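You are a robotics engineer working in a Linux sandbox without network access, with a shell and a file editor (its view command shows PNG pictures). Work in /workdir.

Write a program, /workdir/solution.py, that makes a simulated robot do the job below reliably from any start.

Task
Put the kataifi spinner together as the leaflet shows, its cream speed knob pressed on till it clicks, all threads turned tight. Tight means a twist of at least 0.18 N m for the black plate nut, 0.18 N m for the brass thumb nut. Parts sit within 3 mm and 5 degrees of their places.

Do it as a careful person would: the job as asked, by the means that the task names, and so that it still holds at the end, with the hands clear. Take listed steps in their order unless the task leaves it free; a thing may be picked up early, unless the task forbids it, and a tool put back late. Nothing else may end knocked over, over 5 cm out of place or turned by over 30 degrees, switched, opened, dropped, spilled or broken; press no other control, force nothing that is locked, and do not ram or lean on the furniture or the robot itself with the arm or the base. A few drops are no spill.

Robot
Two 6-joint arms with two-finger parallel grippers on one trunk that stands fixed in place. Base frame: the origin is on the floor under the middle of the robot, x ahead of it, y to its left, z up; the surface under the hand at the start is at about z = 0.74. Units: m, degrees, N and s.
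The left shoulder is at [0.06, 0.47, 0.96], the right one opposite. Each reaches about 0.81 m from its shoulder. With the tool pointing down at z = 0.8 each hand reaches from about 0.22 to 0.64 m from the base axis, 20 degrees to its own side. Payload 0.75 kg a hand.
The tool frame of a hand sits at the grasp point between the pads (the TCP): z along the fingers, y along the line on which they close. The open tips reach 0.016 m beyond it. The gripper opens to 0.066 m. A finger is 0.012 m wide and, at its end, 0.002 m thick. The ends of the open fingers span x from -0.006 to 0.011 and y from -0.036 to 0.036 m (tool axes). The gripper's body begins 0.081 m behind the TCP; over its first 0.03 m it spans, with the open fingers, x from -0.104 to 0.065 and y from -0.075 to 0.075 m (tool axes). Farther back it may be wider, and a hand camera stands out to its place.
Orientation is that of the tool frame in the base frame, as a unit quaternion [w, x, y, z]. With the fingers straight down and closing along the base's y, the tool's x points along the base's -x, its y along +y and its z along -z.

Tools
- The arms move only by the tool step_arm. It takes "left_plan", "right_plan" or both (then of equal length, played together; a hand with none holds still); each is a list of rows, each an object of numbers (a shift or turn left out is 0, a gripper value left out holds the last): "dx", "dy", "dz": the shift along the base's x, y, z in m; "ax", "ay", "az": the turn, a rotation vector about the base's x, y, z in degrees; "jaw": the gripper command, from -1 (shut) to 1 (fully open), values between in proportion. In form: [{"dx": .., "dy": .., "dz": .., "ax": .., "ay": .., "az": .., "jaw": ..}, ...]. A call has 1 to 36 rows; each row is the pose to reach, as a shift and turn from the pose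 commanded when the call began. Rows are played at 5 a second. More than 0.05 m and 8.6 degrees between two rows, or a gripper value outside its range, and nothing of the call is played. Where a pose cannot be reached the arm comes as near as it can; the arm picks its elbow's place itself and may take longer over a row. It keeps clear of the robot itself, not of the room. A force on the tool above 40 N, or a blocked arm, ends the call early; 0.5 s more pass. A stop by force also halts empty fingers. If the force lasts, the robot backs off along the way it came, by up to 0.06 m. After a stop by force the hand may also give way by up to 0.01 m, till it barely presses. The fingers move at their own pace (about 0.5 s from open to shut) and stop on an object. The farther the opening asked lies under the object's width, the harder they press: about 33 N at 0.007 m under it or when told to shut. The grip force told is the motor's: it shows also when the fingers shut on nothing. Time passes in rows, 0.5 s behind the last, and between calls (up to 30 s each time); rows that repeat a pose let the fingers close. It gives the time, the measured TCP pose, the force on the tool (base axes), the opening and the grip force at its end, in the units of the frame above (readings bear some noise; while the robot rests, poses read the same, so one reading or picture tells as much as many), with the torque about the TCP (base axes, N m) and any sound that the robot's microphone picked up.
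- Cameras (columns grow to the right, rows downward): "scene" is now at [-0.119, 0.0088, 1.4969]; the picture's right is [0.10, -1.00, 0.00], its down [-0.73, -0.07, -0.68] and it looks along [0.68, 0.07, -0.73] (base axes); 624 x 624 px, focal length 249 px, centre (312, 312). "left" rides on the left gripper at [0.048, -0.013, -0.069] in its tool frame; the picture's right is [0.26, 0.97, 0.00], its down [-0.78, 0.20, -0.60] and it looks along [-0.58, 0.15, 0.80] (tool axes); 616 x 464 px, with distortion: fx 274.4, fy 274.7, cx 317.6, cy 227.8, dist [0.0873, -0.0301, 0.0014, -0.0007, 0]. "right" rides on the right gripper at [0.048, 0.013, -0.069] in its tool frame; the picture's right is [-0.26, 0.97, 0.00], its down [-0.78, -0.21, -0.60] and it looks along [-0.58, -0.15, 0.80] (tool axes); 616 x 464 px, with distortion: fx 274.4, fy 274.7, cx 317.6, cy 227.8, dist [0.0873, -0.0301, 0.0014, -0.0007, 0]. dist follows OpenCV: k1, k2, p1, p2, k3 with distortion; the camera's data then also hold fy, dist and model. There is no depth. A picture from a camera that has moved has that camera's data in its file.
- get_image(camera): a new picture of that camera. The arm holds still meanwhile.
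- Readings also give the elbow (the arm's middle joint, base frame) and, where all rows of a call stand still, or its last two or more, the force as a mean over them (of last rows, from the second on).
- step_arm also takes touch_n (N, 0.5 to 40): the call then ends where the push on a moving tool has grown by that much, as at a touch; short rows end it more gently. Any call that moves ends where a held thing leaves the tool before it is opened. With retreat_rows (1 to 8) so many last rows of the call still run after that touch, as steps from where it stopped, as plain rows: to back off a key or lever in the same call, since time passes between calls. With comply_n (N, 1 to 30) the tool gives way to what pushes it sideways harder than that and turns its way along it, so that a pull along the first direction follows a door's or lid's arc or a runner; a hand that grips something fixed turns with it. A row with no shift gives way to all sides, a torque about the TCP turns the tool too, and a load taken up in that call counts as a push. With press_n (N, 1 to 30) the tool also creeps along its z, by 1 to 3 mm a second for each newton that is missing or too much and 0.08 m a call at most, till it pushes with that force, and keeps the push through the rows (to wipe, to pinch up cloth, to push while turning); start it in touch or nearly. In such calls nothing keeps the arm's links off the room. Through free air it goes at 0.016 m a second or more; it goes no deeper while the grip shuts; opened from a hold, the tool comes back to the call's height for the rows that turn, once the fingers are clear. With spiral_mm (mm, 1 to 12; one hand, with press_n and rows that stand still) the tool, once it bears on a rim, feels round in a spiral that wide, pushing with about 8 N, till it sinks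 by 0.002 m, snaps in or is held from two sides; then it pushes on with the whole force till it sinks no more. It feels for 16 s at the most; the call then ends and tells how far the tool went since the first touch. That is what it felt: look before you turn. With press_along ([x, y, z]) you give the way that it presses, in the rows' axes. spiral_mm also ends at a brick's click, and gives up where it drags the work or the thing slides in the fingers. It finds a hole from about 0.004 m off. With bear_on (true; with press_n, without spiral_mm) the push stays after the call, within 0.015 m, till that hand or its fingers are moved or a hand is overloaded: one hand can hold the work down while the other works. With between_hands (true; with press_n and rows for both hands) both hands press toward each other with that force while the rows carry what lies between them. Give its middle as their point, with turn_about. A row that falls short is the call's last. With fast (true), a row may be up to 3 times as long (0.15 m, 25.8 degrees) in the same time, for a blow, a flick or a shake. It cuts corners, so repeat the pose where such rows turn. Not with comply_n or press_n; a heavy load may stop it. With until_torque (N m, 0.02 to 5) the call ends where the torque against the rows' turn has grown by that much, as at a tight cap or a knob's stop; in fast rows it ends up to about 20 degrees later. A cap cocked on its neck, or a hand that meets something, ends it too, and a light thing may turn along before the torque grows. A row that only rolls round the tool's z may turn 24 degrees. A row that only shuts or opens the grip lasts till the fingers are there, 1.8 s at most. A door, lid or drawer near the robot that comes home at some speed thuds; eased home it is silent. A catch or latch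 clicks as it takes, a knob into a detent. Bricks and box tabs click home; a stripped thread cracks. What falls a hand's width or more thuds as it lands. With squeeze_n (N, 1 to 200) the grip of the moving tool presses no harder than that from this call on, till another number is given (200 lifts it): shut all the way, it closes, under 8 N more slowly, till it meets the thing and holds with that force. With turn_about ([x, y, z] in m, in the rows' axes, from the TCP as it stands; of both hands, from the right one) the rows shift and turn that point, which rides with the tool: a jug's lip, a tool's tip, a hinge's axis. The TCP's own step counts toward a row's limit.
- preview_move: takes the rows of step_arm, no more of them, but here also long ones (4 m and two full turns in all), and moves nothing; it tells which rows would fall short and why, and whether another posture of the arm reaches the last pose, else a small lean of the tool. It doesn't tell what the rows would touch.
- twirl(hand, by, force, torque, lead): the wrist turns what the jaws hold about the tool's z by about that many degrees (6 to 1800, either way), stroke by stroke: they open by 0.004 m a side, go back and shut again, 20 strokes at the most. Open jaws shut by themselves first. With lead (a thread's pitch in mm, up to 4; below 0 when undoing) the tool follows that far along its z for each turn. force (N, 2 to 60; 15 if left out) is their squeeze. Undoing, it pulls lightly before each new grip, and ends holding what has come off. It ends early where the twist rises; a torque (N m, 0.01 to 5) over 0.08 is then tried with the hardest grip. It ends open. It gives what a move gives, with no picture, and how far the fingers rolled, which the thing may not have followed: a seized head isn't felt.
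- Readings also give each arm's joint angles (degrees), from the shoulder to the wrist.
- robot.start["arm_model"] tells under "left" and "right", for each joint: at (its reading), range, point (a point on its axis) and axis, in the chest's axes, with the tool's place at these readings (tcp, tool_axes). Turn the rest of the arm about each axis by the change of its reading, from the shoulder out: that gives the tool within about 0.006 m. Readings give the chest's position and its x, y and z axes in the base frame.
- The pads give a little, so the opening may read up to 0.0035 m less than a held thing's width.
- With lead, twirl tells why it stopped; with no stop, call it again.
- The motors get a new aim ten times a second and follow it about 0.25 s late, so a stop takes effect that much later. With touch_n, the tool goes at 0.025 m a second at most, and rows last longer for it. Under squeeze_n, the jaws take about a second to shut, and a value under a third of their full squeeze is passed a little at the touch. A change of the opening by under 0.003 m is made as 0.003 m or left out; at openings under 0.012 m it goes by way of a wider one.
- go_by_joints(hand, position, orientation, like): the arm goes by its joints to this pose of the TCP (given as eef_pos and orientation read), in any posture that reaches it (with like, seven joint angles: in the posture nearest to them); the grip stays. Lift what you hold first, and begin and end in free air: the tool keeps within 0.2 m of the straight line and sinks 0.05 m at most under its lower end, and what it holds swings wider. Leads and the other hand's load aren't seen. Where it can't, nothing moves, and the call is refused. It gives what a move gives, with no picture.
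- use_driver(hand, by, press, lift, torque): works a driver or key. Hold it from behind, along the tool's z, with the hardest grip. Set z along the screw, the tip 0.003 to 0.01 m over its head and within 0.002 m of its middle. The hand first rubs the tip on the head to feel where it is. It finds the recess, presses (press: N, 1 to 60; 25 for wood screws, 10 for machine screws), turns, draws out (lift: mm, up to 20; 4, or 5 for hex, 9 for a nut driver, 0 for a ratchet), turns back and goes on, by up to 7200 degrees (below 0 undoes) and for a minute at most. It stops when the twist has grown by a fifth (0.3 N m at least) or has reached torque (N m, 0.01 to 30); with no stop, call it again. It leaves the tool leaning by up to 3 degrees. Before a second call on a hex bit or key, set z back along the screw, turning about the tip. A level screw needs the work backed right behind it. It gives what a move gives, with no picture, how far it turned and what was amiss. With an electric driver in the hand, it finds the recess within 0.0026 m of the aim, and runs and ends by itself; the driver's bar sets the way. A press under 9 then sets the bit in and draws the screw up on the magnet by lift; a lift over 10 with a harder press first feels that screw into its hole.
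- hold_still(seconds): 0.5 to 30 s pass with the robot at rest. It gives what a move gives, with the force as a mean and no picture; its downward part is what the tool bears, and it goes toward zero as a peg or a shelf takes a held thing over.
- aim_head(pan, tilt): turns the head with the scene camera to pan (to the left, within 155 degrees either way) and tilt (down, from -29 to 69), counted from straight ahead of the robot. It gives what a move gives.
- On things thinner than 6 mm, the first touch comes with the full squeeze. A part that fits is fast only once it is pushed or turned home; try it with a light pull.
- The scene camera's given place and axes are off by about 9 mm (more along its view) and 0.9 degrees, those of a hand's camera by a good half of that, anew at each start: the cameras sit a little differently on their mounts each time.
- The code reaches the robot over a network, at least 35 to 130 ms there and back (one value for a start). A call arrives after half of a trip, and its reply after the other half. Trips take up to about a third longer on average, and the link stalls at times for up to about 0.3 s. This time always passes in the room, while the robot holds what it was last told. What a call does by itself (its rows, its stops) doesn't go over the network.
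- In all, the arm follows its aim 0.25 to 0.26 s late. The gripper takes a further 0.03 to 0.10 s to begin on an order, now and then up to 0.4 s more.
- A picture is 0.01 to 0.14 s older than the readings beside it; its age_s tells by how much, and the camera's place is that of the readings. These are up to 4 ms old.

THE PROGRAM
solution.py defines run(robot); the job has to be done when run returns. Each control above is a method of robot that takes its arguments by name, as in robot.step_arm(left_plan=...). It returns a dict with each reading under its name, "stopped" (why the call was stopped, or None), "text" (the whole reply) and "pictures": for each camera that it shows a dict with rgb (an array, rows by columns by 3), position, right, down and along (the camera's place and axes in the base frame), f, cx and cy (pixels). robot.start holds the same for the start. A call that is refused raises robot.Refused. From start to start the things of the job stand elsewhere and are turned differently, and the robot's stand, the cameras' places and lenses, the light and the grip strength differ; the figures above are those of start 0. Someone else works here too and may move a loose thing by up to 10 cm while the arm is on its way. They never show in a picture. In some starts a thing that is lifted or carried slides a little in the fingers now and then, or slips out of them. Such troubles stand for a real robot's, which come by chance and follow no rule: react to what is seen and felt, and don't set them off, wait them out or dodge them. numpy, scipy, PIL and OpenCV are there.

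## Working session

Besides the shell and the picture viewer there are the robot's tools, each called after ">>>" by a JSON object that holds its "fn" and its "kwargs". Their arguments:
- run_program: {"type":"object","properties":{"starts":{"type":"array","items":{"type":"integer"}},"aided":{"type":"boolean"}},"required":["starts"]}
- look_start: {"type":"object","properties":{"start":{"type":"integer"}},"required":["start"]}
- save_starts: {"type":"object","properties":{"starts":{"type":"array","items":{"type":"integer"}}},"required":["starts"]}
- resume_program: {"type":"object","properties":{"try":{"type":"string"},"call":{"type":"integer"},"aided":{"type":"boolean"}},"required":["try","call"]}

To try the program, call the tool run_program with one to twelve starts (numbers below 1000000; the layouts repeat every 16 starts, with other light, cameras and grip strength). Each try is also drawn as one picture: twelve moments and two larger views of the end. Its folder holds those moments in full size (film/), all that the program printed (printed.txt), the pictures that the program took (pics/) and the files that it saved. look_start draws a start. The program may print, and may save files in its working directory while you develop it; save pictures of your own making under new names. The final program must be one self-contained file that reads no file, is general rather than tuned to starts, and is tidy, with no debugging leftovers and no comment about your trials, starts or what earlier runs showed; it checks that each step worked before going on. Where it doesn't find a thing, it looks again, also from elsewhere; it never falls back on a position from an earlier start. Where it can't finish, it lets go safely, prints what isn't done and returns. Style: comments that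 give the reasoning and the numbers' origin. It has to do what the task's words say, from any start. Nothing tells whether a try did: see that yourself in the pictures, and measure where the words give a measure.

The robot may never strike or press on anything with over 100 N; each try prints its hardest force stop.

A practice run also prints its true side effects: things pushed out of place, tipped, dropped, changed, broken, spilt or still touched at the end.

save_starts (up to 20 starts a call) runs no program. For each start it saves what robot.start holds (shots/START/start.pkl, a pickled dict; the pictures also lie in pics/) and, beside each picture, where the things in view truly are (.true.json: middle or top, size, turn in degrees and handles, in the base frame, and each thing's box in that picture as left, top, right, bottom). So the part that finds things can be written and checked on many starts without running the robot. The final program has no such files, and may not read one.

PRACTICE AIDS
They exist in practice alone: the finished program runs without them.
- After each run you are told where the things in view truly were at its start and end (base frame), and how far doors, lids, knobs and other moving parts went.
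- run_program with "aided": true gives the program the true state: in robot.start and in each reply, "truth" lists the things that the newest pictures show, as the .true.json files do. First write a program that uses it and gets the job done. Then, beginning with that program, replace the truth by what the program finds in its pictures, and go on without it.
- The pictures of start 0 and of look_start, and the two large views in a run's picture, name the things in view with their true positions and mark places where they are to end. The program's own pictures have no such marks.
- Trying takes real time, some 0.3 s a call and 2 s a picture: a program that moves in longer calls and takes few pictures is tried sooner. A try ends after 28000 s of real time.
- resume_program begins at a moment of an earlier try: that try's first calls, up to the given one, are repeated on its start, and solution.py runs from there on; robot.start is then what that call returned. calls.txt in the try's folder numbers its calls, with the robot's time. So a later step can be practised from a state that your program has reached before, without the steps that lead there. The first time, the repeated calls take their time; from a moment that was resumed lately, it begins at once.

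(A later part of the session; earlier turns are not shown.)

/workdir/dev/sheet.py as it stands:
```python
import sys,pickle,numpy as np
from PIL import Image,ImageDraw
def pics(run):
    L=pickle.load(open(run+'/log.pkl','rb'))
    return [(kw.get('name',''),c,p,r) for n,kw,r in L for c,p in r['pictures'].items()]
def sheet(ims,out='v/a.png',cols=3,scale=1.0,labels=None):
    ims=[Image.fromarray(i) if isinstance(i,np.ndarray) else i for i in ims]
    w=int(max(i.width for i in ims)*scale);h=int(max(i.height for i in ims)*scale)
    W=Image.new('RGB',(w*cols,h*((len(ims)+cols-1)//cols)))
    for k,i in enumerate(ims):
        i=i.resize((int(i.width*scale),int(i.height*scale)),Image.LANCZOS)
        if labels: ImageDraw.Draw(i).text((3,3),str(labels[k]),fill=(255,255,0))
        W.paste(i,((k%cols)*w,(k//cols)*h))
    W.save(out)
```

>>> {"fn": "run_program", "kwargs": {"starts": [0], "aided": true}}

```text
start 0: the program ran to its end; ended at 67 s after 78 calls; force stops 3, the hardest at 60 N; side effects: none; picture: runs/004_start0/film.png
truly, at the start (base frame, m): spinner base middle [0.529, 0.078, 0.815], turned -91.0 degrees; black drive hub middle [0.455, 0.285, 0.747], turned -165.0 degrees; copper hot plate middle [0.605, 0.478, 0.751], turned -58.0 degrees; spacer sleeve middle [0.371, 0.412, 0.771], turned 9.0 degrees; spacer sleeve middle [0.315, 0.268, 0.771], turned -144.0 degrees; brass nozzle middle [0.378, 0.272, 0.745], turned -7.0 degrees; brass nozzle middle [0.292, 0.445, 0.746], turned -168.0 degrees; brass nozzle middle [0.38, 0.174, 0.746], turned -171.0 degrees; brass nozzle middle [0.403, 0.348, 0.746], turned -87.0 degrees; brass nozzle middle [0.381, 0.112, 0.746], turned 23.0 degrees; brass nozzle middle [0.287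, 0.08, 0.746], turned -125.0 degrees; nozzle bar middle [0.476, -0.137, 0.745], turned -4.0 degrees; white batter hopper middle [0.496, -0.22, 0.768], turned 2.0 degrees; hopper lid middle [0.49, -0.295, 0.754], turned 0.0 degrees; black plate nut middle [0.388, 0.524, 0.749], turned -156.0 degrees; brass thumb nut middle [0.412, -0.373, 0.752], turned -113.0 degrees
truly, at the end (base frame, m): spinner base middle [0.53, 0.076, 0.815], turned -91.0 degrees; black drive hub middle [0.455, 0.285, 0.747], turned -165.0 degrees; copper hot plate middle [0.605, 0.478, 0.751], turned -58.0 degrees; spacer sleeve middle [0.371, 0.412, 0.771], turned 9.0 degrees; spacer sleeve middle [0.315, 0.268, 0.771], turned -144.0 degrees; brass nozzle middle [0.378, 0.272, 0.745], turned -7.0 degrees; brass nozzle middle [0.293, 0.444, 0.745], turned -167.0 degrees; brass nozzle middle [0.403, 0.348, 0.746], turned -87.0 degrees; brass nozzle middle [0.287, 0.08, 0.746], turned -125.0 degrees; nozzle bar middle [0.476, -0.137, 0.745], turned -4.0 degrees; white batter hopper middle [0.496, -0.22, 0.768], turned 2.0 degrees; hopper lid middle [0.49, -0.295, 0.754], turned 0.0 degrees; black plate nut middle [0.392, 0.522, 0.749], turned -155.0 degrees; brass thumb nut middle [0.412, -0.373, 0.752], turned -113.0 degrees; brass thumb nut middle [0.561, -0.358, 0.752], turned 165.0 degrees; cream speed knob middle [0.323, -0.066, 0.75], turned -16.0 degrees
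after the stop); the commanded pose is now the measured one []
left cmd [0.51 0.08 0.85] err mm [-24.  215.2 -90. ] rot [  1.7  -3.4 -31.9] F [-8.3, 10.8, 10.0] open 0.0655 t 31.1 None []
left cmd [0.42 0.08 0.88] err mm [  65.4  215.6 -120.2] rot [ -7.2 -32.1 -29.8] F [-0.4, 6.9, 4.0] open 0.0651 t 32.1 None []
left cmd [0.33 0.08 0.83] err mm [134.7 214.6 -73.4] rot [ -9.1 -38.1 -25.7] F [20.9, 4.6, 16.4] open 0.0644 t 33.7 None []
left cmd [0.33 0.35 1.  ] err mm [  86.3  195.7 -110.2] rot [-10.  -30.7 -31.9] F [0.4, 0.4, -6.0] open 0.066 t 36.0 None []
right cmd [ 0.42 -0.37  0.86] err mm [-6.4  1.5  1.7] rot [0.3 0.5 0. ] F [-8.0, -1.4, 0.0] open 0.066 t 37.9 None []
right cmd [ 0.41  -0.373  0.795] err mm [-1.2  3.1  6.2] rot [ 1.1 -0.3  0.1] F [1.1, 0.8, 3.4] open 0.066 t 39.1 None []
right cmd [ 0.4   -0.373  0.79 ] err mm [-0.2 -0.2  4.4] rot [ 1.  -0.   0.2] F [3.7, -0.2, 2.0] open 0.066 t 41.5 None []
right cmd [ 0.47 -0.3   0.88] err mm [-4.7 -0.1 -0.1] rot [ 0.6 -0.2 -0.2] F [-8.9, -3.2, 0.7] open 0.066 t 43.9 None []
right cmd [ 0.49 -0.3   0.82] err mm [-6.4  0.7  0.6] rot [ 0.4  2.  -0.3] F [-9.6, -2.7, 2.5] open 0.066 t 46.4 None []
right cmd [ 0.49 -0.27  0.84] err mm [-2.8  1.2 -6.2] rot [0.2 2.6 0.7] F [8.4, 2.9, -3.6] open 0.066 t 48.1 None []
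right cmd [ 0.49 -0.22  0.88] err mm [-3.1 -2.8 -1.6] rot [0.7 0.3 0.1] F [-11.7, -6.6, -0.6] open 0.066 t 51.1 None []
right cmd [ 0.42  -0.21   0.835] err mm [-1.9 -2.1 -6.8] rot [0.2 0.8 0.2] F [9.9, 6.3, -4.4] open 0.066 t 52.5 None []
right cmd [ 0.35 -0.18  0.82] err mm [-1.8 -2.8 -4.2] rot [0.1 0.5 0.2] F [7.3, 6.8, -3.3] open 0.066 t 53.6 None []
right cmd [ 0.49 -0.16  0.87] err mm [-5.7  0.2 -2.2] rot [ 0.1  2.  -0.4] F [-12.5, -7.2, -0.8] open 0.066 t 56.6 None []
right cmd [ 0.45 -0.03  0.87] err mm [-3.1 -1.9 -4.8] rot [0.1 1.3 0.6] F [-13.1, -13.7, -0.8] open 0.066 t 58.6 None []
right cmd [ 0.452 -0.045  0.825] err mm [-3.1  0.7 -0.7] rot [ 0.7  0.7 -0.5] F [-3.2, -3.9, 4.0] open 0.066 t 59.8 None []
right cmd [ 0.44  -0.05   0.825] err mm [ -2.8  -2.3 -12.6] rot [-0.4  0.7  0.5] F [8.1, 12.4, -4.5] open 0.066 t 61.9 None []
right cmd [ 0.33 -0.07  0.85] err mm [-1.1  0.4 -8.9] rot [-0.5 -0.2  0. ] F [7.4, 10.9, -3.7] open 0.066 t 63.5 None []
right cmd [ 0.323 -0.07   0.795] err mm [ 1.2 -2.4  4.2] rot [ 0.6 -0.6  0.1] F [2.3, 1.4, 3.6] open 0.066 t 64.6 None []
right cmd [ 0.33 -0.3   1.  ] err mm [-0.5  1.7 -2.8] rot [ 0.2  0.3 -0.1] F [3.2, 1.7, -1.9] open 0.066 t 67.0 None []
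```

```bash
cd /workdir; head -22 runs/004_start0/printed.txt | cut -c1-420; python3 -c "
import sys; sys.path.insert(0,'dev')
from sheet import *
P=pics('runs/004_start0')
sheet([np.rot90(p[2]['rgb'],2) for p in P[:12]],labels=[(i,p[0]) for i,p in enumerate(P[:12])])
sheet([np.rot90(p[2]['rgb'],2) for p in P[23:35]],'v/b.png',labels=[(i+23,p[0]) for i,p in enumerate(P[23:35])])
sheet([np.rot90(p[2]['rgb'],2) for p in P[12:18]+P[35:38]],'v/c.png',labels=[(i,p[0]) for i,p in enumerate(P[12:18]+P[35:38])])
"
```

```text
right cmd [ 0.33 -0.35  1.  ] err mm [0.9 2.1 3.4] rot [ 0.7  0.1 -0.2] F [7.3, 4.0, 2.3] open 0.066 t 2.0 None []
left cmd [0.45  0.285 0.92 ] err mm [-2.7 -0.2  3.1] rot [-0.3  0.3  0.3] F [-4.1, 0.9, 2.9] open 0.066 t 3.8 None []
left cmd [0.45  0.285 0.79 ] err mm [-0.8 -1.3  6.4] rot [-0.5 -0.1  0.2] F [1.7, -1.6, 3.0] open 0.066 t 5.5 None []
left cmd [0.45 0.32 0.86] err mm [-1.1 -0.5 -3.9] rot [-0.3  0.8  0.1] F [7.7, -3.9, -3.3] open 0.066 t 6.7 None []
left cmd [0.57  0.478 0.86 ] err mm [-5.5 -1.4  0.4] rot [-1.   0.6  0.3] F [-12.5, 0.0, -0.6] open 0.066 t 8.4 None []
left cmd [0.595 0.478 0.8  ] err mm [-6.9 -1.2 -0.4] rot [-1.   0.9  0.2] F [-14.7, -0.1, 2.1] open 0.066 t 9.6 None []
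left cmd [0.58  0.478 0.79 ] err mm [-5.1 -4.2 -8.5] rot [-1.   1.8 -0.8] F [9.6, -0.8, -6.7] open 0.066 t 11.3 None []
left cmd [0.45 0.52 0.86] err mm [-6.  -4.6 -5.8] rot [-1.4  1.1 -0.2] F [-0.6, -1.2, -5.6] open 0.066 t 13.1 None []
left cmd [0.385 0.524 0.79 ] err mm [ 0.6 -3.   4.8] rot [-1.1  0.  -0.2] F [4.5, -0.5, -0.4] open 0.066 t 14.5 None []
left cmd [0.37  0.53  0.785] err mm [ 3.7 -5.4  4.5] rot [-1.4 12.5 -0.8] F [8.6, 0.8, -4.2] open 0.066 t 16.1 None []
left cmd [0.37 0.45 0.86] err mm [ -1.9  73.5 -70.4] rot [ -1.5 -20.7  -0.1] F [0.8, 0.9, -4.9] open 0.066 t 17.1 None []
left cmd [0.371 0.412 0.835] err mm [  9.4  77.3 -59. ] rot [ -0.6 -22.5  -0.1] F [-3.7, 2.0, 6.0] open 0.066 t 18.6 None []
left cmd [0.292 0.445 0.85 ] err mm [  6.   72.8 -65.5] rot [ -1.2 -21.6  -0.2] F [6.5, 1.1, -4.2] open 0.066 t 19.9 None []
left cmd [0.292 0.445 0.775] err mm [  3.4  71.4 -17.8] rot [ -1.3 -22.1  -2.1] F [-4.4, -2.8, 8.2] open 0.0658 t 21.5 stopped in row 2 (left hand): the force on the tool passed its limit at 60 N (the readings are from after the stop); the commanded pose is now the measured one []
left cmd [0.292 0.445 0.77 ] err mm [  8.3  72.2 -10.8] rot [-1.   1.1 -2.2] F [3.5, -0.8, 4.5] open 0.066 t 22.8 None []
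left cmd [0.35 0.4  0.93] err mm [ -46.2  108.5 -141.9] rot [ -2.  -21.3  -1. ] F [-1.8, 2.4, -1.5] open 0.066 t 24.4 None []
left cmd [0.52 0.22 0.93] err mm [ -44.8  112.6 -142.6] rot [-16.9 -14.2  -0.7] F [-6.6, 2.2, 3.4] open 0.066 t 26.6 None []
left cmd [0.52 0.09 0.93] err mm [ -40.   187.3 -142.4] rot [-11.7  -9.4  -3. ] F [-2.1, 0.8, 0.1] open 0.066 t 28.1 stopped in row 4 (left hand): the force on the tool passed its limit at 43 N (the readings are from after the stop); the commanded pose is now the measured one []
left cmd [0.515 0.09  0.865] err mm [ -33.8  193.1 -103.7] rot [-13.9 -11.7  -1.6] F [2.1, -0.3, 2.0] open 0.066 t 29.5 stopped in row 2 (left hand): the force on the tool passed its limit at 40 N (the readings are from after the stop); the commanded pose is now the measured one []
left cmd [0.51 0.08 0.85] err mm [-24.  215.2 -90. ] rot [  1.7  -3.4 -31.9] F [-8.3, 10.8, 10.0] open 0.0655 t 31.1 None []
left cmd [0.42 0.08 0.88] err mm [  65.4  215.6 -120.2] rot [ -7.2 -32.1 -29.8] F [-0.4, 6.9, 4.0] open 0.0651 t 32.1 None []
left cmd [0.33 0.08 0.83] err mm [134.7 214.6 -73.4] rot [ -9.1 -38.1 -25.7] F [20.9, 4.6, 16.4] open 0.0644 t 33.7 None []
```

View /workdir/v/a.png

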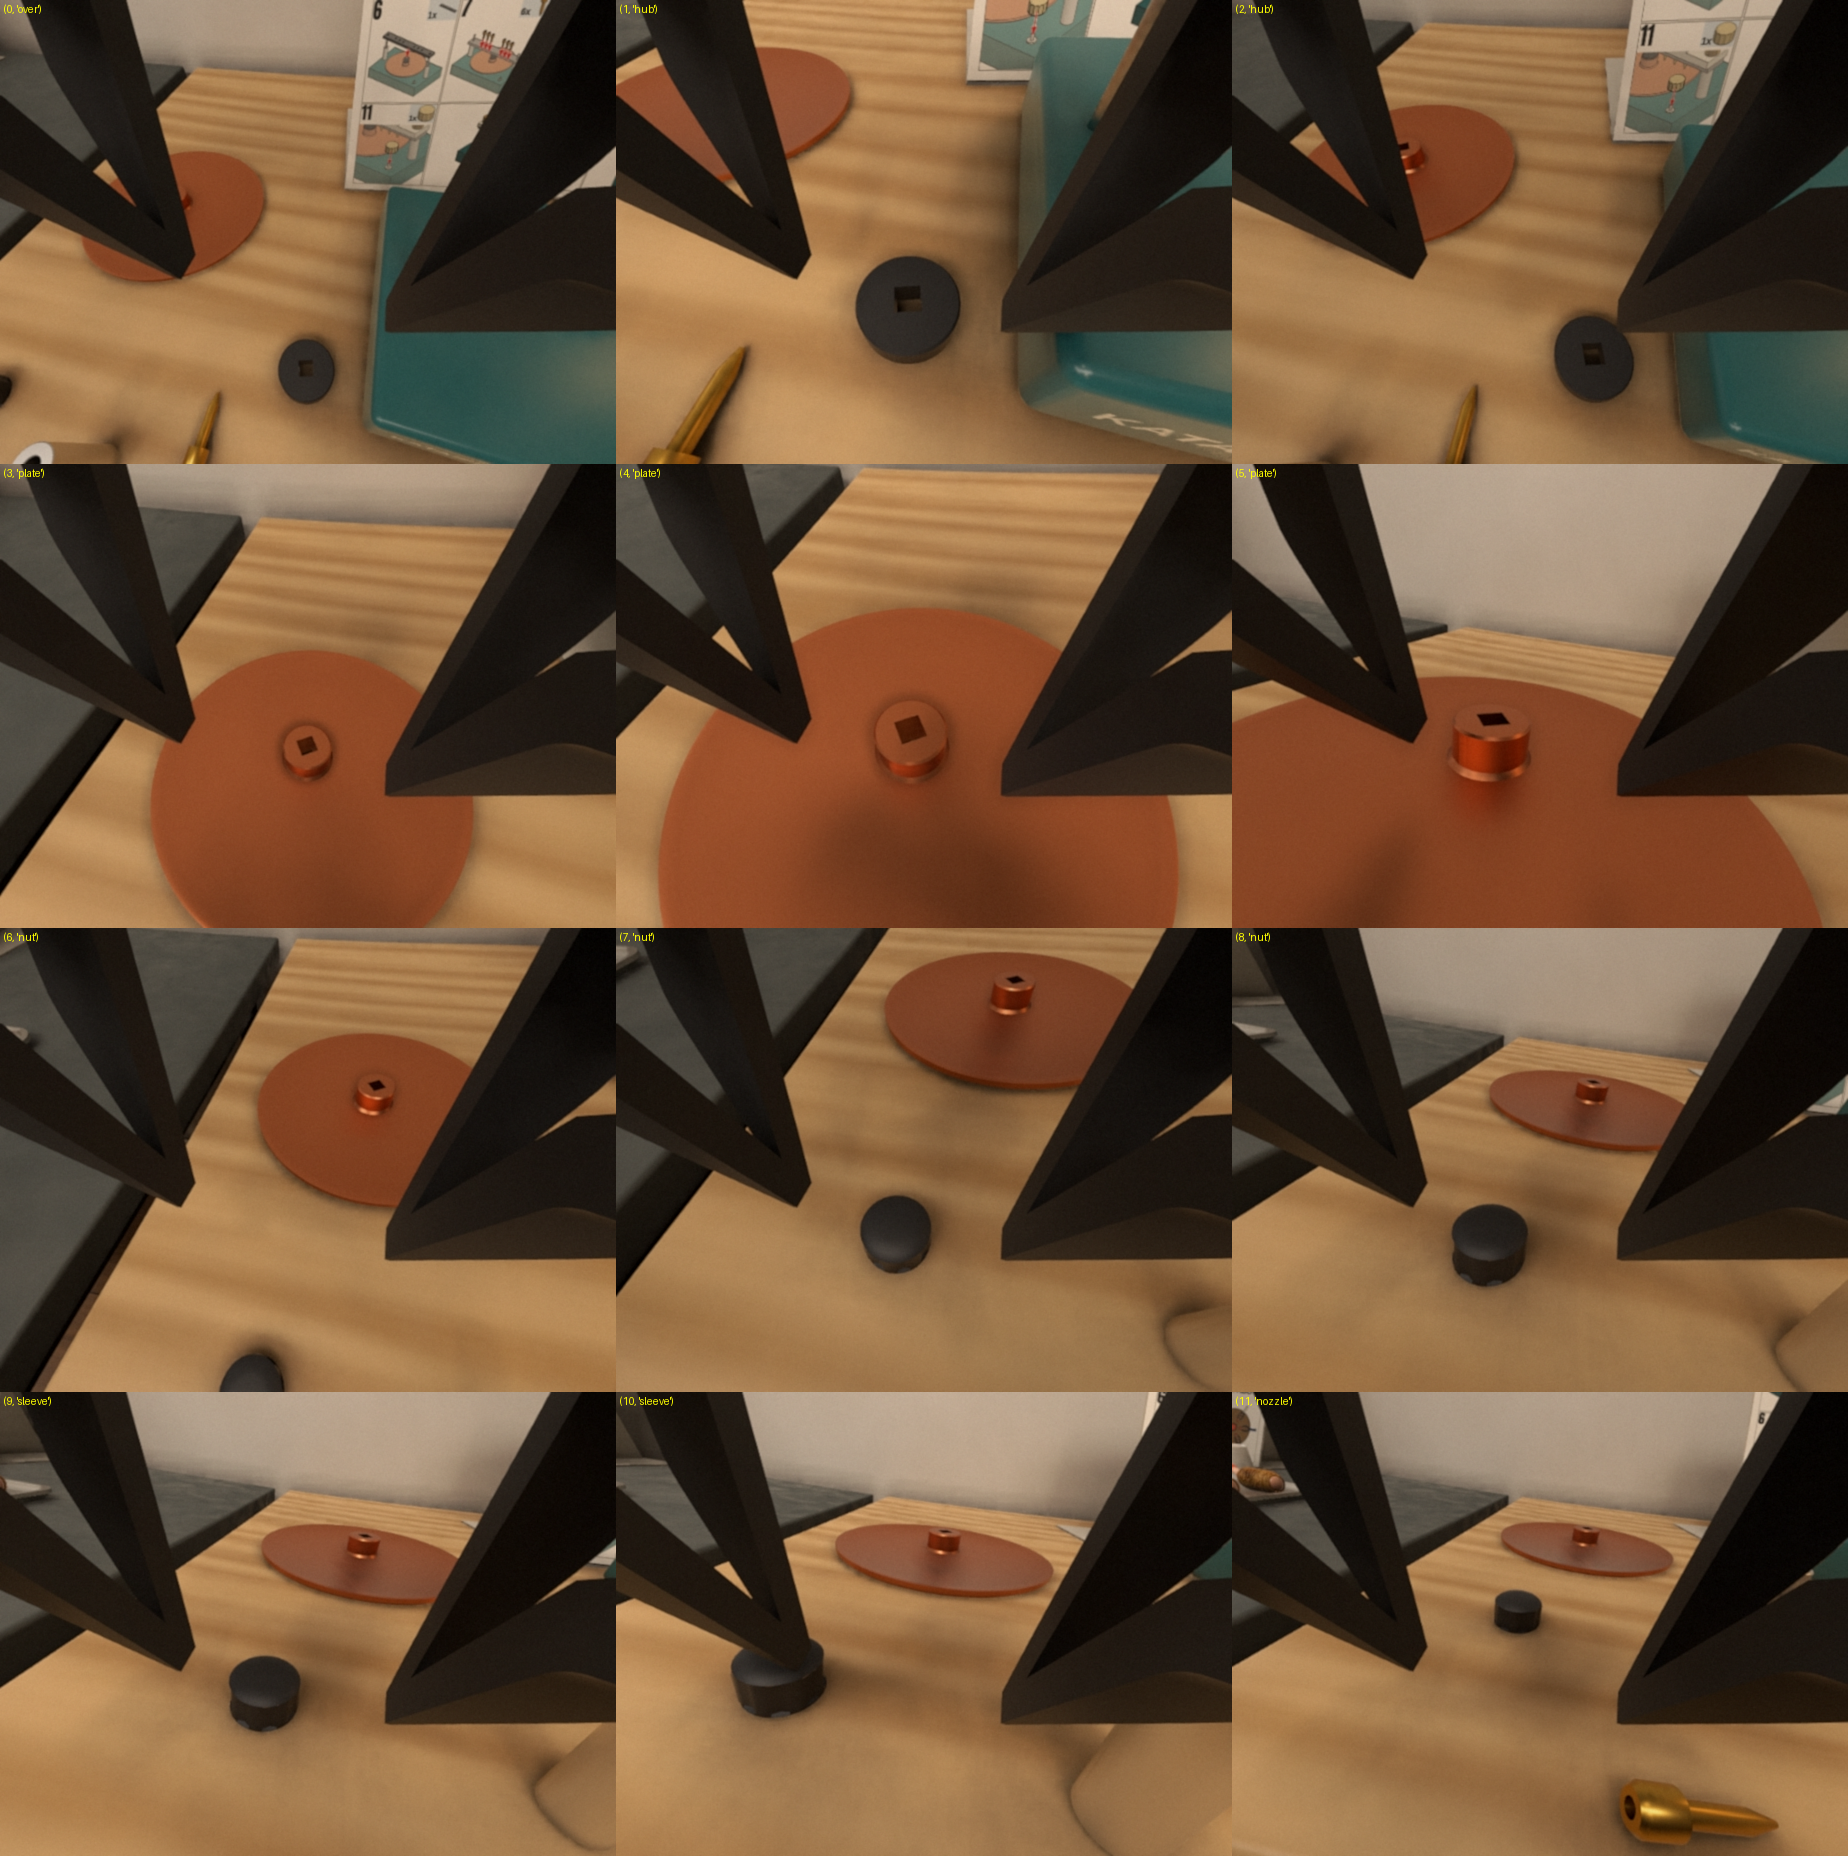

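```bash
cd /workdir; python3 -c "
import pickle,sys
L=pickle.load(open('runs/004_start0/log.pkl','rb'))
for i,(n,kw,r) in enumerate(L):
    if n=='step_arm':
        ex=[l for l in r['text'].split('\n') if not any(l.startswith(k) for k in ('left_','right_','chest','head','clock','left joints','right joints'))]
        if ex: print(i,r['left_eef_pos'],r['left_joint angles'],ex)
"
```

```text
17 [0.3737, 0.5246, 0.7895] [-14.2, 10.6, 0.0, 143.5, 57.4, 8.3, -70.4] ["left hand out of reach, approached as far as the arm can: row 4 (row 4: the arm can't take that pose from this posture; short by 0.003 m and 5.0 degrees)"]
19 [0.3681, 0.5235, 0.7896] [-13.8, 10.0, 0.0, 143.5, 43.1, 9.1, -55.6] ["left hand out of reach, approached as far as the arm can: row 1 (row 1: the arm can't take that pose from this posture; short by 0.018 m and 6.0 degrees)"]
25 [0.2954, 0.5164, 0.7572] [-18.1, 13.0, 0.0, 158.8, 146.3, 15.0, -165.9] ['left hand out of reach, approached as far as the arm can: row 2 (row 2: joint 6 at its end (1 is at the shoulder); short by 0.015 m and 1.0 degrees)', 'stops so far: 1, the hardest at 60 N', 'stopped in row 2 (left hand): the force on the tool passed its limit at 60 N (the readings are from after the stop); the commanded pose is now the measured one']
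27 [0.3003, 0.5172, 0.7592] [-20.6, 15.4, 0.0, 161.4, 152.8, 26.0, -175.0] ['left hand out of reach, approached as far as the arm can: row 2 (row 2: joint 6 at its end (1 is at the shoulder); short by 0.003 m and 8.0 degrees)', 'stops so far: 1, the hardest at 60 N']
29 [0.3038, 0.5085, 0.7881] [-15.0, 3.1, 0.0, 157.1, 93.1, 7.5, -107.9] ["left hand out of reach, approached as far as the arm can: row 2 (row 2: the arm can't take that pose from this posture; short by 0.033 m and 5.0 degrees)", 'stops so far: 1, the hardest at 60 N']
31 [0.4752, 0.3326, 0.7874] [12.2, 25.9, 0.0, 114.5, 32.6, 25.6, -61.5] ['stops so far: 1, the hardest at 60 N']
33 [0.48, 0.2773, 0.7876] [18.9, 27.4, 0.0, 114.6, 48.0, 18.2, -72.4] ['stops so far: 2, the hardest at 60 N', 'stopped in row 4 (left hand): the force on the tool passed its limit at 43 N (the readings are from after the stop); the commanded pose is now the measured one']
35 [0.4812, 0.2831, 0.7613] [18.6, 31.5, 0.0, 112.9, 45.5, 17.6, -69.5] ['stops so far: 3, the hardest at 60 N', 'stopped in row 2 (left hand): the force on the tool passed its limit at 40 N (the readings are from after the stop); the commanded pose is now the measured one']
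37 [0.486, 0.2952, 0.76] [20.6, 30.5, 0.0, 119.6, 123.7, 4.8, -134.7] ["left hand out of reach, approached as far as the arm can: row 3 (row 3: the arm can't take that pose from this posture; short by 0.002 m and 6.0 degrees)", 'stops so far: 3, the hardest at 60 N']
39 [0.4854, 0.2956, 0.7598] [20.6, 30.5, 0.0, 119.6, 122.3, 4.5, -131.3] ["left hand out of reach, approached as far as the arm can: row 1 (row 1: the arm can't take that pose from this posture; short by 0.021 m and 7.0 degrees)", 'stops so far: 3, the hardest at 60 N']
41 [0.4647, 0.2946, 0.7566] [22.1, 30.1, 0.0, 127.5, 169.3, 16.5, -173.4] ['left hand out of reach, approached as far as the arm can: row 3 (row 3: joint 6 at its end (1 is at the shoulder); short by 0.035 m and 1.0 degrees)', 'stops so far: 3, the hardest at 60 N']
43 [0.4163, 0.5457, 0.8898] [-26.7, 3.0, 0.0, 128.0, 44.4, 41.4, -91.7] ['stops so far: 3, the hardest at 60 N']
45 [0.4166, 0.5455, 0.8906] [-26.7, 3.0, 0.0, 127.9, 44.2, 41.7, -91.7] ['stops so far: 3, the hardest at 60 N']
47 [0.4168, 0.5457, 0.8909] [-26.7, 3.0, 0.0, 127.8, 44.1, 41.7, -91.7] ['stops so far: 3, the hardest at 60 N']
49 [0.4172, 0.546, 0.8914] [-26.7, 3.0, 0.0, 127.7, 44.1, 41.7, -91.6] ['stops so far: 3, the hardest at 60 N']
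51 [0.4175, 0.5463, 0.8919] [-26.7, 2.9, 0.0, 127.7, 44.1, 41.7, -91.6] ['stops so far: 3, the hardest at 60 N']
53 [0.4178, 0.5466, 0.8923] [-26.7, 2.9, 0.0, 127.6, 44.1, 41.7, -91.6] ['stops so far: 3, the hardest at 60 N']
55 [0.418, 0.5468, 0.8926] [-26.8, 2.9, 0.0, 127.6, 44.1, 41.7, -91.6] ['stops so far: 3, the hardest at 60 N']
57 [0.4182, 0.5469, 0.8933] [-26.8, 2.8, 0.0, 127.6, 44.1, 41.7, -91.6] ['stops so far: 3, the hardest at 60 N']
59 [0.4183, 0.547, 0.8935] [-26.8, 2.8, 0.0, 127.5, 44.1, 41.7, -91.6] ['stops so far: 3, the hardest at 60 N']
61 [0.4184, 0.5471, 0.8936] [-26.8, 2.8, 0.0, 127.5, 44.1, 41.7, -91.6] ['stops so far: 3, the hardest at 60 N']
63 [0.4188, 0.5472, 0.8938] [-26.8, 2.8, 0.0, 127.5, 44.1, 41.7, -91.6] ['stops so far: 3, the hardest at 60 N']
65 [0.4189, 0.5473, 0.894] [-26.8, 2.8, 0.0, 127.5, 44.1, 41.7, -91.6] ['stops so far: 3, the hardest at 60 N']
67 [0.4189, 0.5474, 0.8941] [-26.8, 2.7, 0.0, 127.5, 44.1, 41.7, -91.6] ['stops so far: 3, the hardest at 60 N']
69 [0.419, 0.5475, 0.8943] [-26.8, 2.7, 0.0, 127.4, 44.1, 41.7, -91.5] ['stops so far: 3, the hardest at 60 N']
71 [0.419, 0.5476, 0.8945] [-26.8, 2.7, 0.0, 127.4, 44.1, 41.7, -91.5] ['stops so far: 3, the hardest at 60 N']
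73 [0.419, 0.5476, 0.8946] [-26.8, 2.7, 0.0, 127.4, 44.1, 41.7, -91.5] ['stops so far: 3, the hardest at 60 N']
75 [0.4191, 0.5477, 0.8948] [-26.8, 2.7, 0.0, 127.4, 44.1, 41.7, -91.5] ['stops so far: 3, the hardest at 60 N']
```

View /workdir/v/b.png

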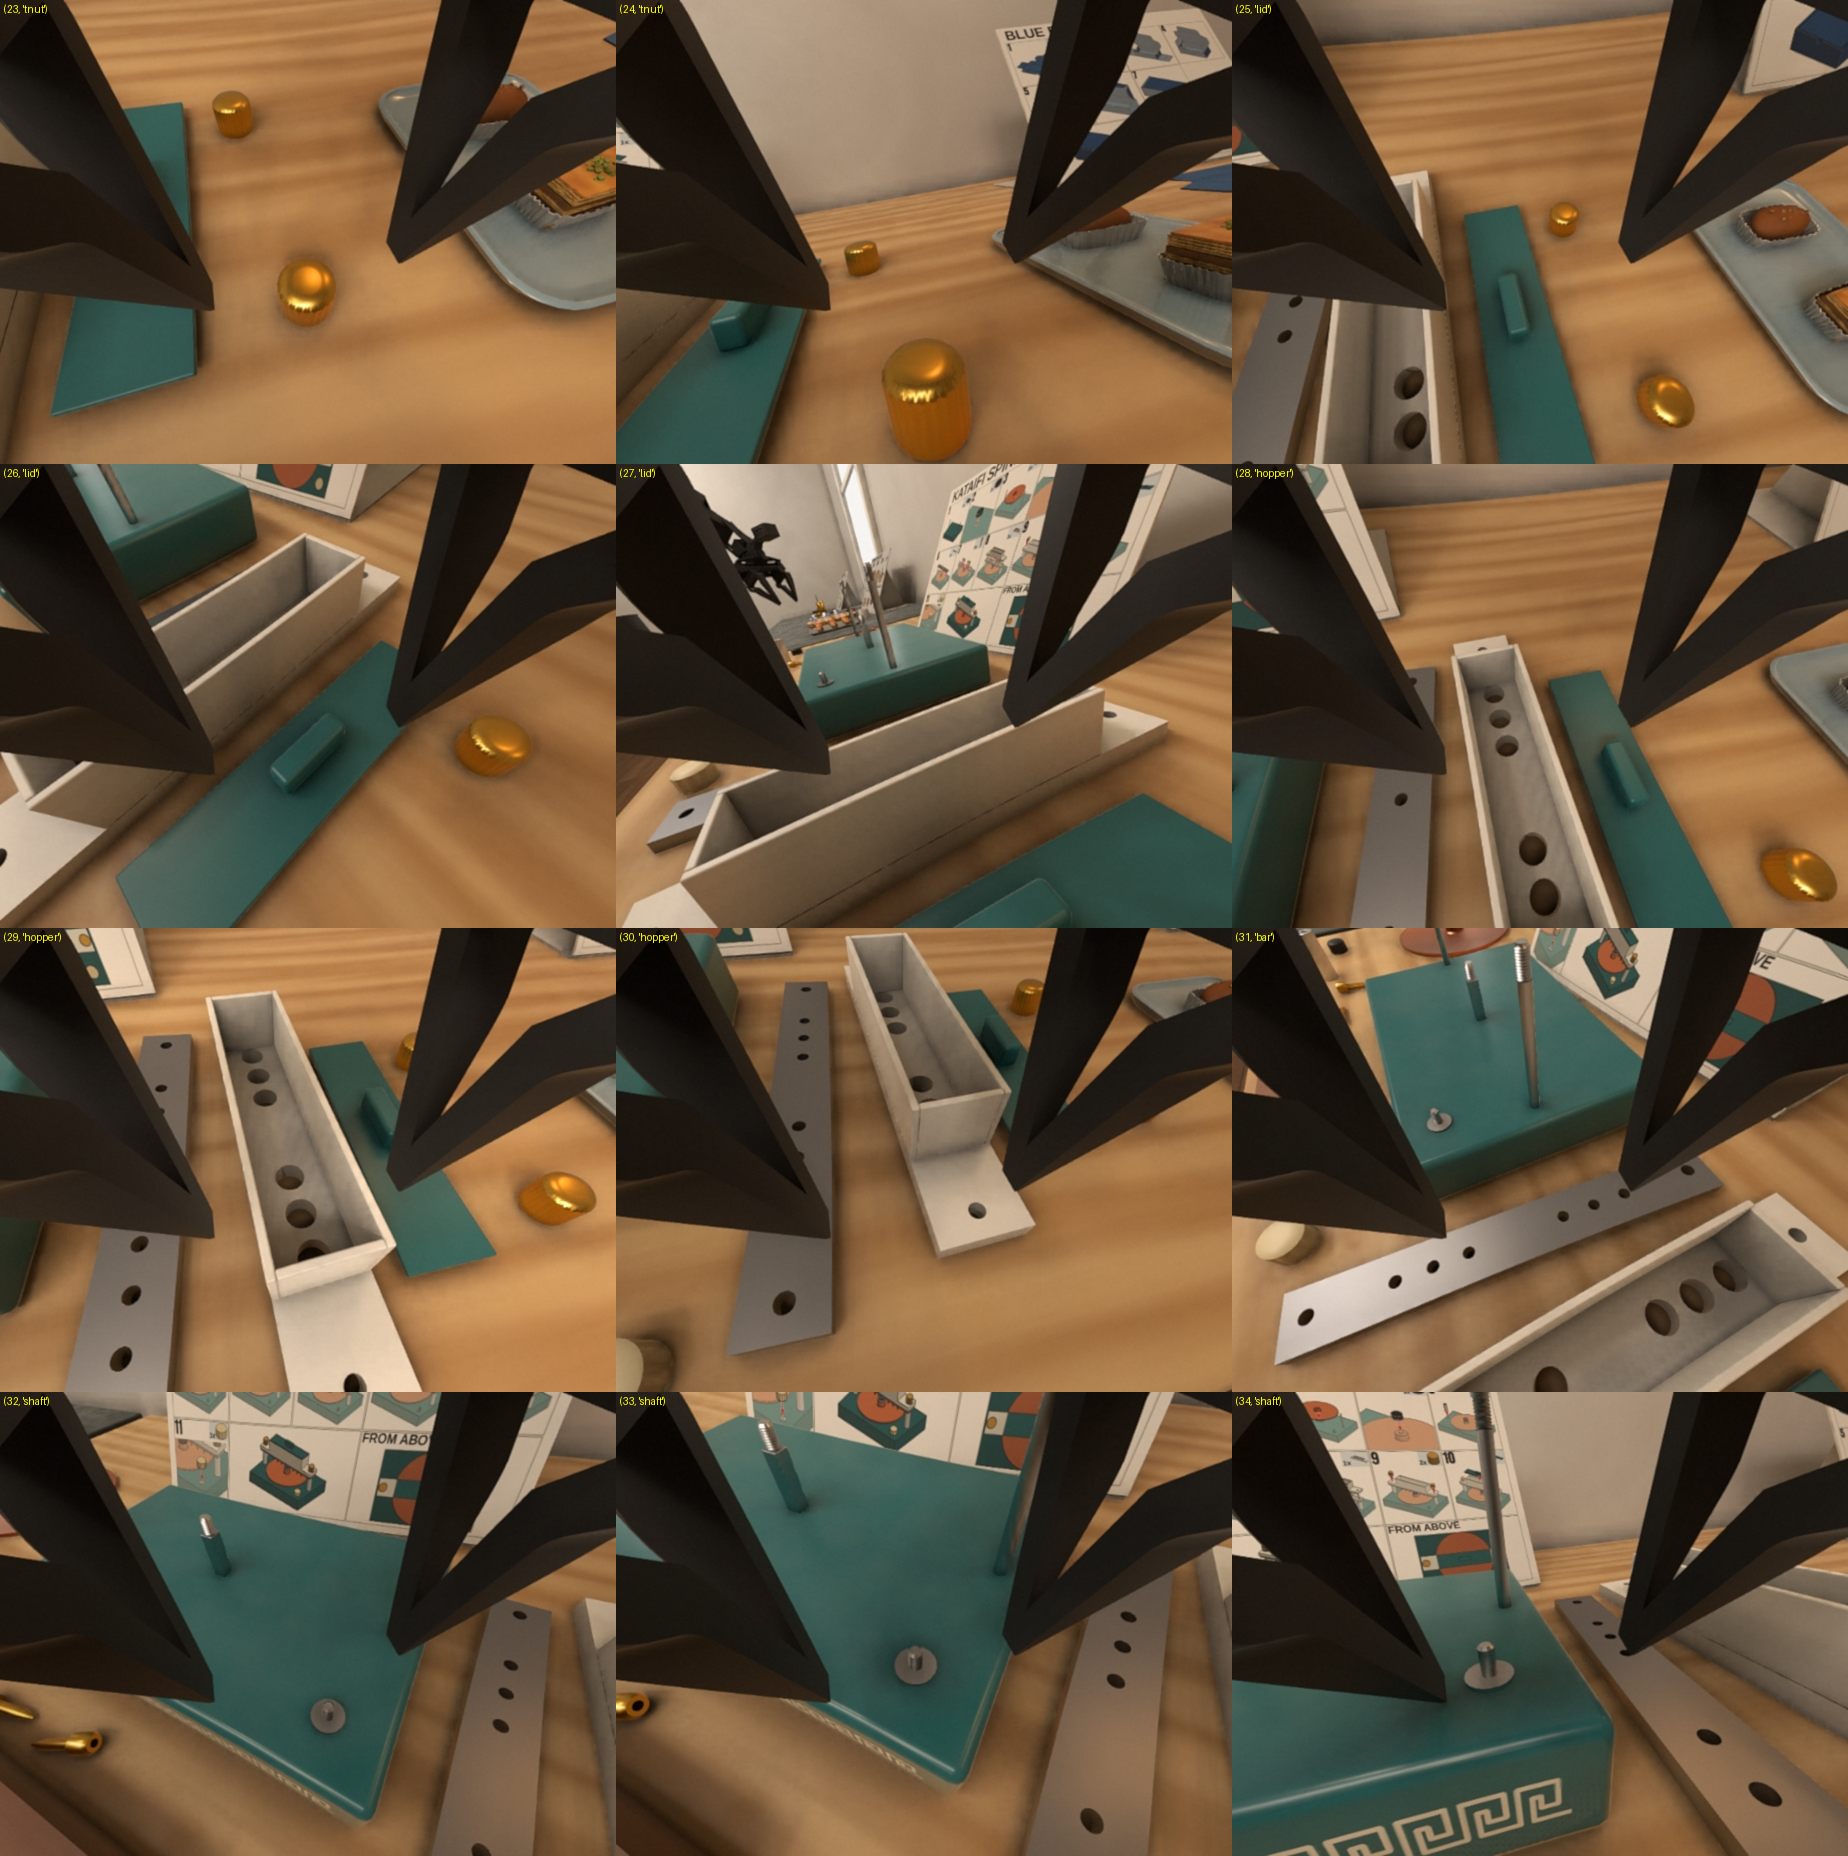

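```bash
cd /workdir; python3 -c "
import sys; sys.path.insert(0,'dev')
from sheet import *
P=pics('runs/004_start0')
def cr(i,x,y,r): 
    im=Image.fromarray(np.rot90(P[i][2]['rgb'],2)); return im.crop((x-r,y-r,x+r,y+r)).resize((400,400),Image.BICUBIC)
ims=[cr(34,256,270,40),cr(33,300,272,30),cr(32,328,322,30),cr(33,168,70,55),cr(31,206,190,25),cr(31,290,40,35),cr(36,300,300,70),cr(35,300,370,70),cr(11,465,415,90),cr(1,292,305,60),cr(5,258,275,50),cr(10,160,280,60)]
sheet(ims,cols=4)
"
```

```text
(no output)
```

View /workdir/v/a.png

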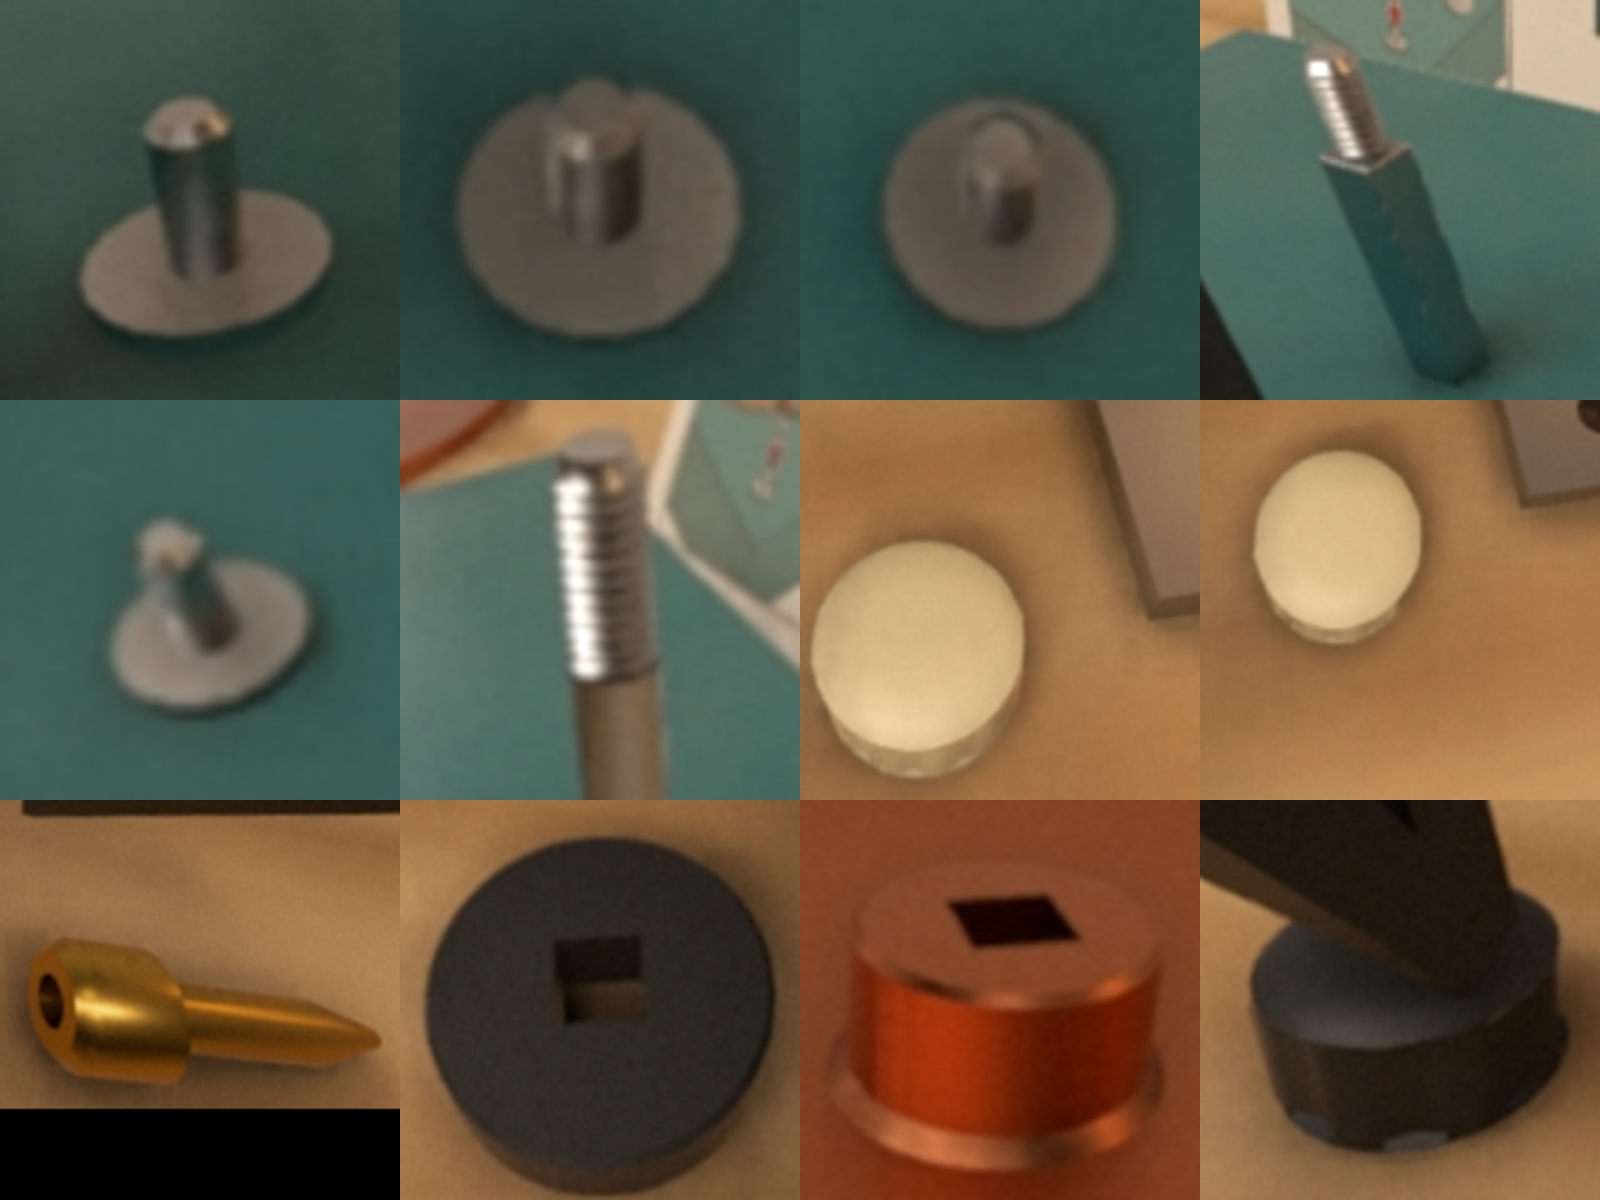

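```bash
cd /workdir
cat > dev/lib1.py <<'EOF'
import numpy as np, pickle, time, cv2
def rx(a): c,s=np.cos(np.radians(a)),np.sin(np.radians(a)); return np.array([[1,0,0],[0,c,-s],[0,s,c]])
def ry(a): c,s=np.cos(np.radians(a)),np.sin(np.radians(a)); return np.array([[c,0,s],[0,1,0],[-s,0,c]])
def rz(a): c,s=np.cos(np.radians(a)),np.sin(np.radians(a)); return np.array([[c,-s,0],[s,c,0],[0,0,1]])
def rexp(v): return cv2.Rodrigues(np.radians(np.asarray(v,float)))[0]
from scipy.spatial.transform import Rotation
def rlog(R): return Rotation.from_matrix(R).as_rotvec(degrees=True)
def q2R(q): return Rotation.from_quat([q[1],q[2],q[3],q[0]]).as_matrix()
def pose(p=(0,0,0),R=np.eye(3)):
    T=np.eye(4);T[:3,:3]=R;T[:3,3]=p;return T
def inv(T): return pose(-T[:3,:3].T@T[:3,3],T[:3,:3].T)
DOWN=np.diag([-1.,1,-1])
SIDE={'left':1,'right':-1}
HAND=0.1997
def shoulder(h): return np.array([.06,.47*SIDE[h],.96])
def fk(h,a):
    R=rz(a[0])@ry(a[1]); p=shoulder(h)+R@[.06,0,.3]
    R=R@ry(a[2]); p=p+.3*R[:,2]
    R=R@rz(a[3])@ry(a[4])@rz(a[5])
    return pose(p+HAND*R[:,2],R)
UP=np.hypot(.06,.3); UPA=np.degrees(np.arctan2(.06,.3))
def ik(h,T):
    w=T[:3,3]-HAND*T[:3,2]-shoulder(h); d=np.linalg.norm(w)
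    c=(d*d-UP*UP-.09)/(2*UP*.3)
    if abs(c)>1: return None
    bend=np.arccos(c)
    a0=np.degrees(np.arctan2(w[1],w[0]))
    a1=np.degrees(np.arctan2(np.hypot(w[0],w[1]),w[2])-np.arctan2(.3*np.sin(bend),UP+.3*np.cos(bend)))-UPA
    a2=np.degrees(bend)+UPA
    M=(rz(a0)@ry(a1+a2)).T@T[:3,:3]
    return np.array([a0,a1,a2,np.degrees(np.arctan2(M[1,2],M[0,2])),np.degrees(np.arccos(np.clip(M[2,2],-1,1))),np.degrees(np.arctan2(M[2,1],-M[2,0]))])
def okj(a): return a is not None and a[1]<66 and 35<a[2]<165 and abs(a[3])<150 and 20<a[4]<120 and abs(a[5])<170
class Bot:
    def __init__(s,robot):
        s.r=robot; s.last=robot.start; s.log=[('start',{},robot.start,{})]
        s.cmd={h:s.pose(h) for h in SIDE}
    def pose(s,h): return pose(s.last[h+'_eef_pos'],q2R(s.last[h+'_orientation']))
    def call(s,name,**kw):
        r=getattr(s.r,name)(**kw)
        if 'left_eef_pos' in r: s.last=r
        s.log.append((name,kw,r,dict(s.cmd))); return r
    def rows(s,h,Ts,jaw=None,**kw):
        C=s.cmd[h]
        rows=[dict(zip(('dx','dy','dz','ax','ay','az'),map(float,np.r_[T[:3,3]-C[:3,3],rlog(T[:3,:3]@C[:3,:3].T)]))) for T in Ts]
        if jaw is not None:
            for r in rows: r['jaw']=jaw
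        s.cmd[h]=Ts[-1]
        r=s.call('step_arm',**{h+'_plan':rows},**kw)
        ex=[l for l in r['text'].split('\n') if not any(l.startswith(k) for k in ('left_','right_','chest','head','clock','left joints','right joints'))]
        if ex: print(r['clock'],ex)
        if r['stopped']: s.cmd[h]=s.pose(h)
        return r
    def gojoints(s,h,a,jaw=None,k=1,**kw):
        a0=ik(h,s.cmd[h]); n=1
        while True:
            Ts=[fk(h,a0+(a-a0)*i/n) for i in range(n+1)]
            if all(np.linalg.norm(A[:3,3]-B[:3,3])<.045*k and np.linalg.norm(rlog(A[:3,:3]@B[:3,:3].T))<8.3*k for A,B in zip(Ts,Ts[1:])): break
            n+=1
        for i in range(1,n+1,18): r=s.rows(h,Ts[i:i+18],jaw,**kw,**({'fast':True} if k>1 else {}))
        return r
    def go(s,h,T,jaw=None,**kw): return s.gojoints(h,ik(h,T),jaw,**kw)
    def look(s,c): return s.call('get_image',camera=c)
    def save(s): pickle.dump(s.log,open('log.pkl','wb'))
EOF
cat dev/lib1.py - > solution.py <<'EOF'
def run(robot):
    b=Bot(robot); rng=np.random.default_rng(1)
    base=[t for t in robot.start['truth'] if t['name']=='spinner base'][0]['centre']
    for h in SIDE: b.go(h,pose([.3,.4*SIDE[h],1.05],DOWN))
    for h in SIDE:
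        cam=robot.start['pictures'][h]
        M=inv(pose(robot.start[h+'_eef_pos'],q2R(robot.start[h+'_orientation'])))@pose(cam['position'],np.c_[cam['right'],cam['down'],cam['along']])
        V=[]
        while len(V)<22:
            p=np.array([rng.uniform(.27,.56),base[1]+SIDE[h]*rng.uniform(-.1,.38),rng.uniform(.95,1.03)])
            R=rexp(np.r_[rng.uniform(-35,35,2),0])@rz(rng.uniform(-180,180))@DOWN
            T=pose(p,R); a=ik(h,T)
            if not okj(a): continue
            C=inv(T@M); u=C[:3,:3]@[base[0]-.03,base[1]+.05*SIDE[h],.78]+C[:3,3]
            if u[2]>0 and abs(u[0]/u[2])<.3 and -.5<u[1]/u[2]<0: V.append(a)
        a=ik(h,b.cmd[h])
        while V:
            k=int(np.argmin([np.abs(v-a).max() for v in V])); a=V.pop(k)
            b.gojoints(h,a); b.call('hold_still',seconds=0.5); b.look(h)
        b.go(h,pose([.3,.4*SIDE[h],1.05],DOWN))
        b.go(h,pose([.45,.4*SIDE[h],1.0],ry(-30)@DOWN))
        for j in (1,0.3,-0.4,-1):
            b.rows(h,[b.cmd[h]]*3,j); b.look(h)
        b.go(h,pose([.3,.4*SIDE[h],1.05],DOWN),1)
    b.look('scene')
    b.save()
EOF
```

```text
(no output)
```

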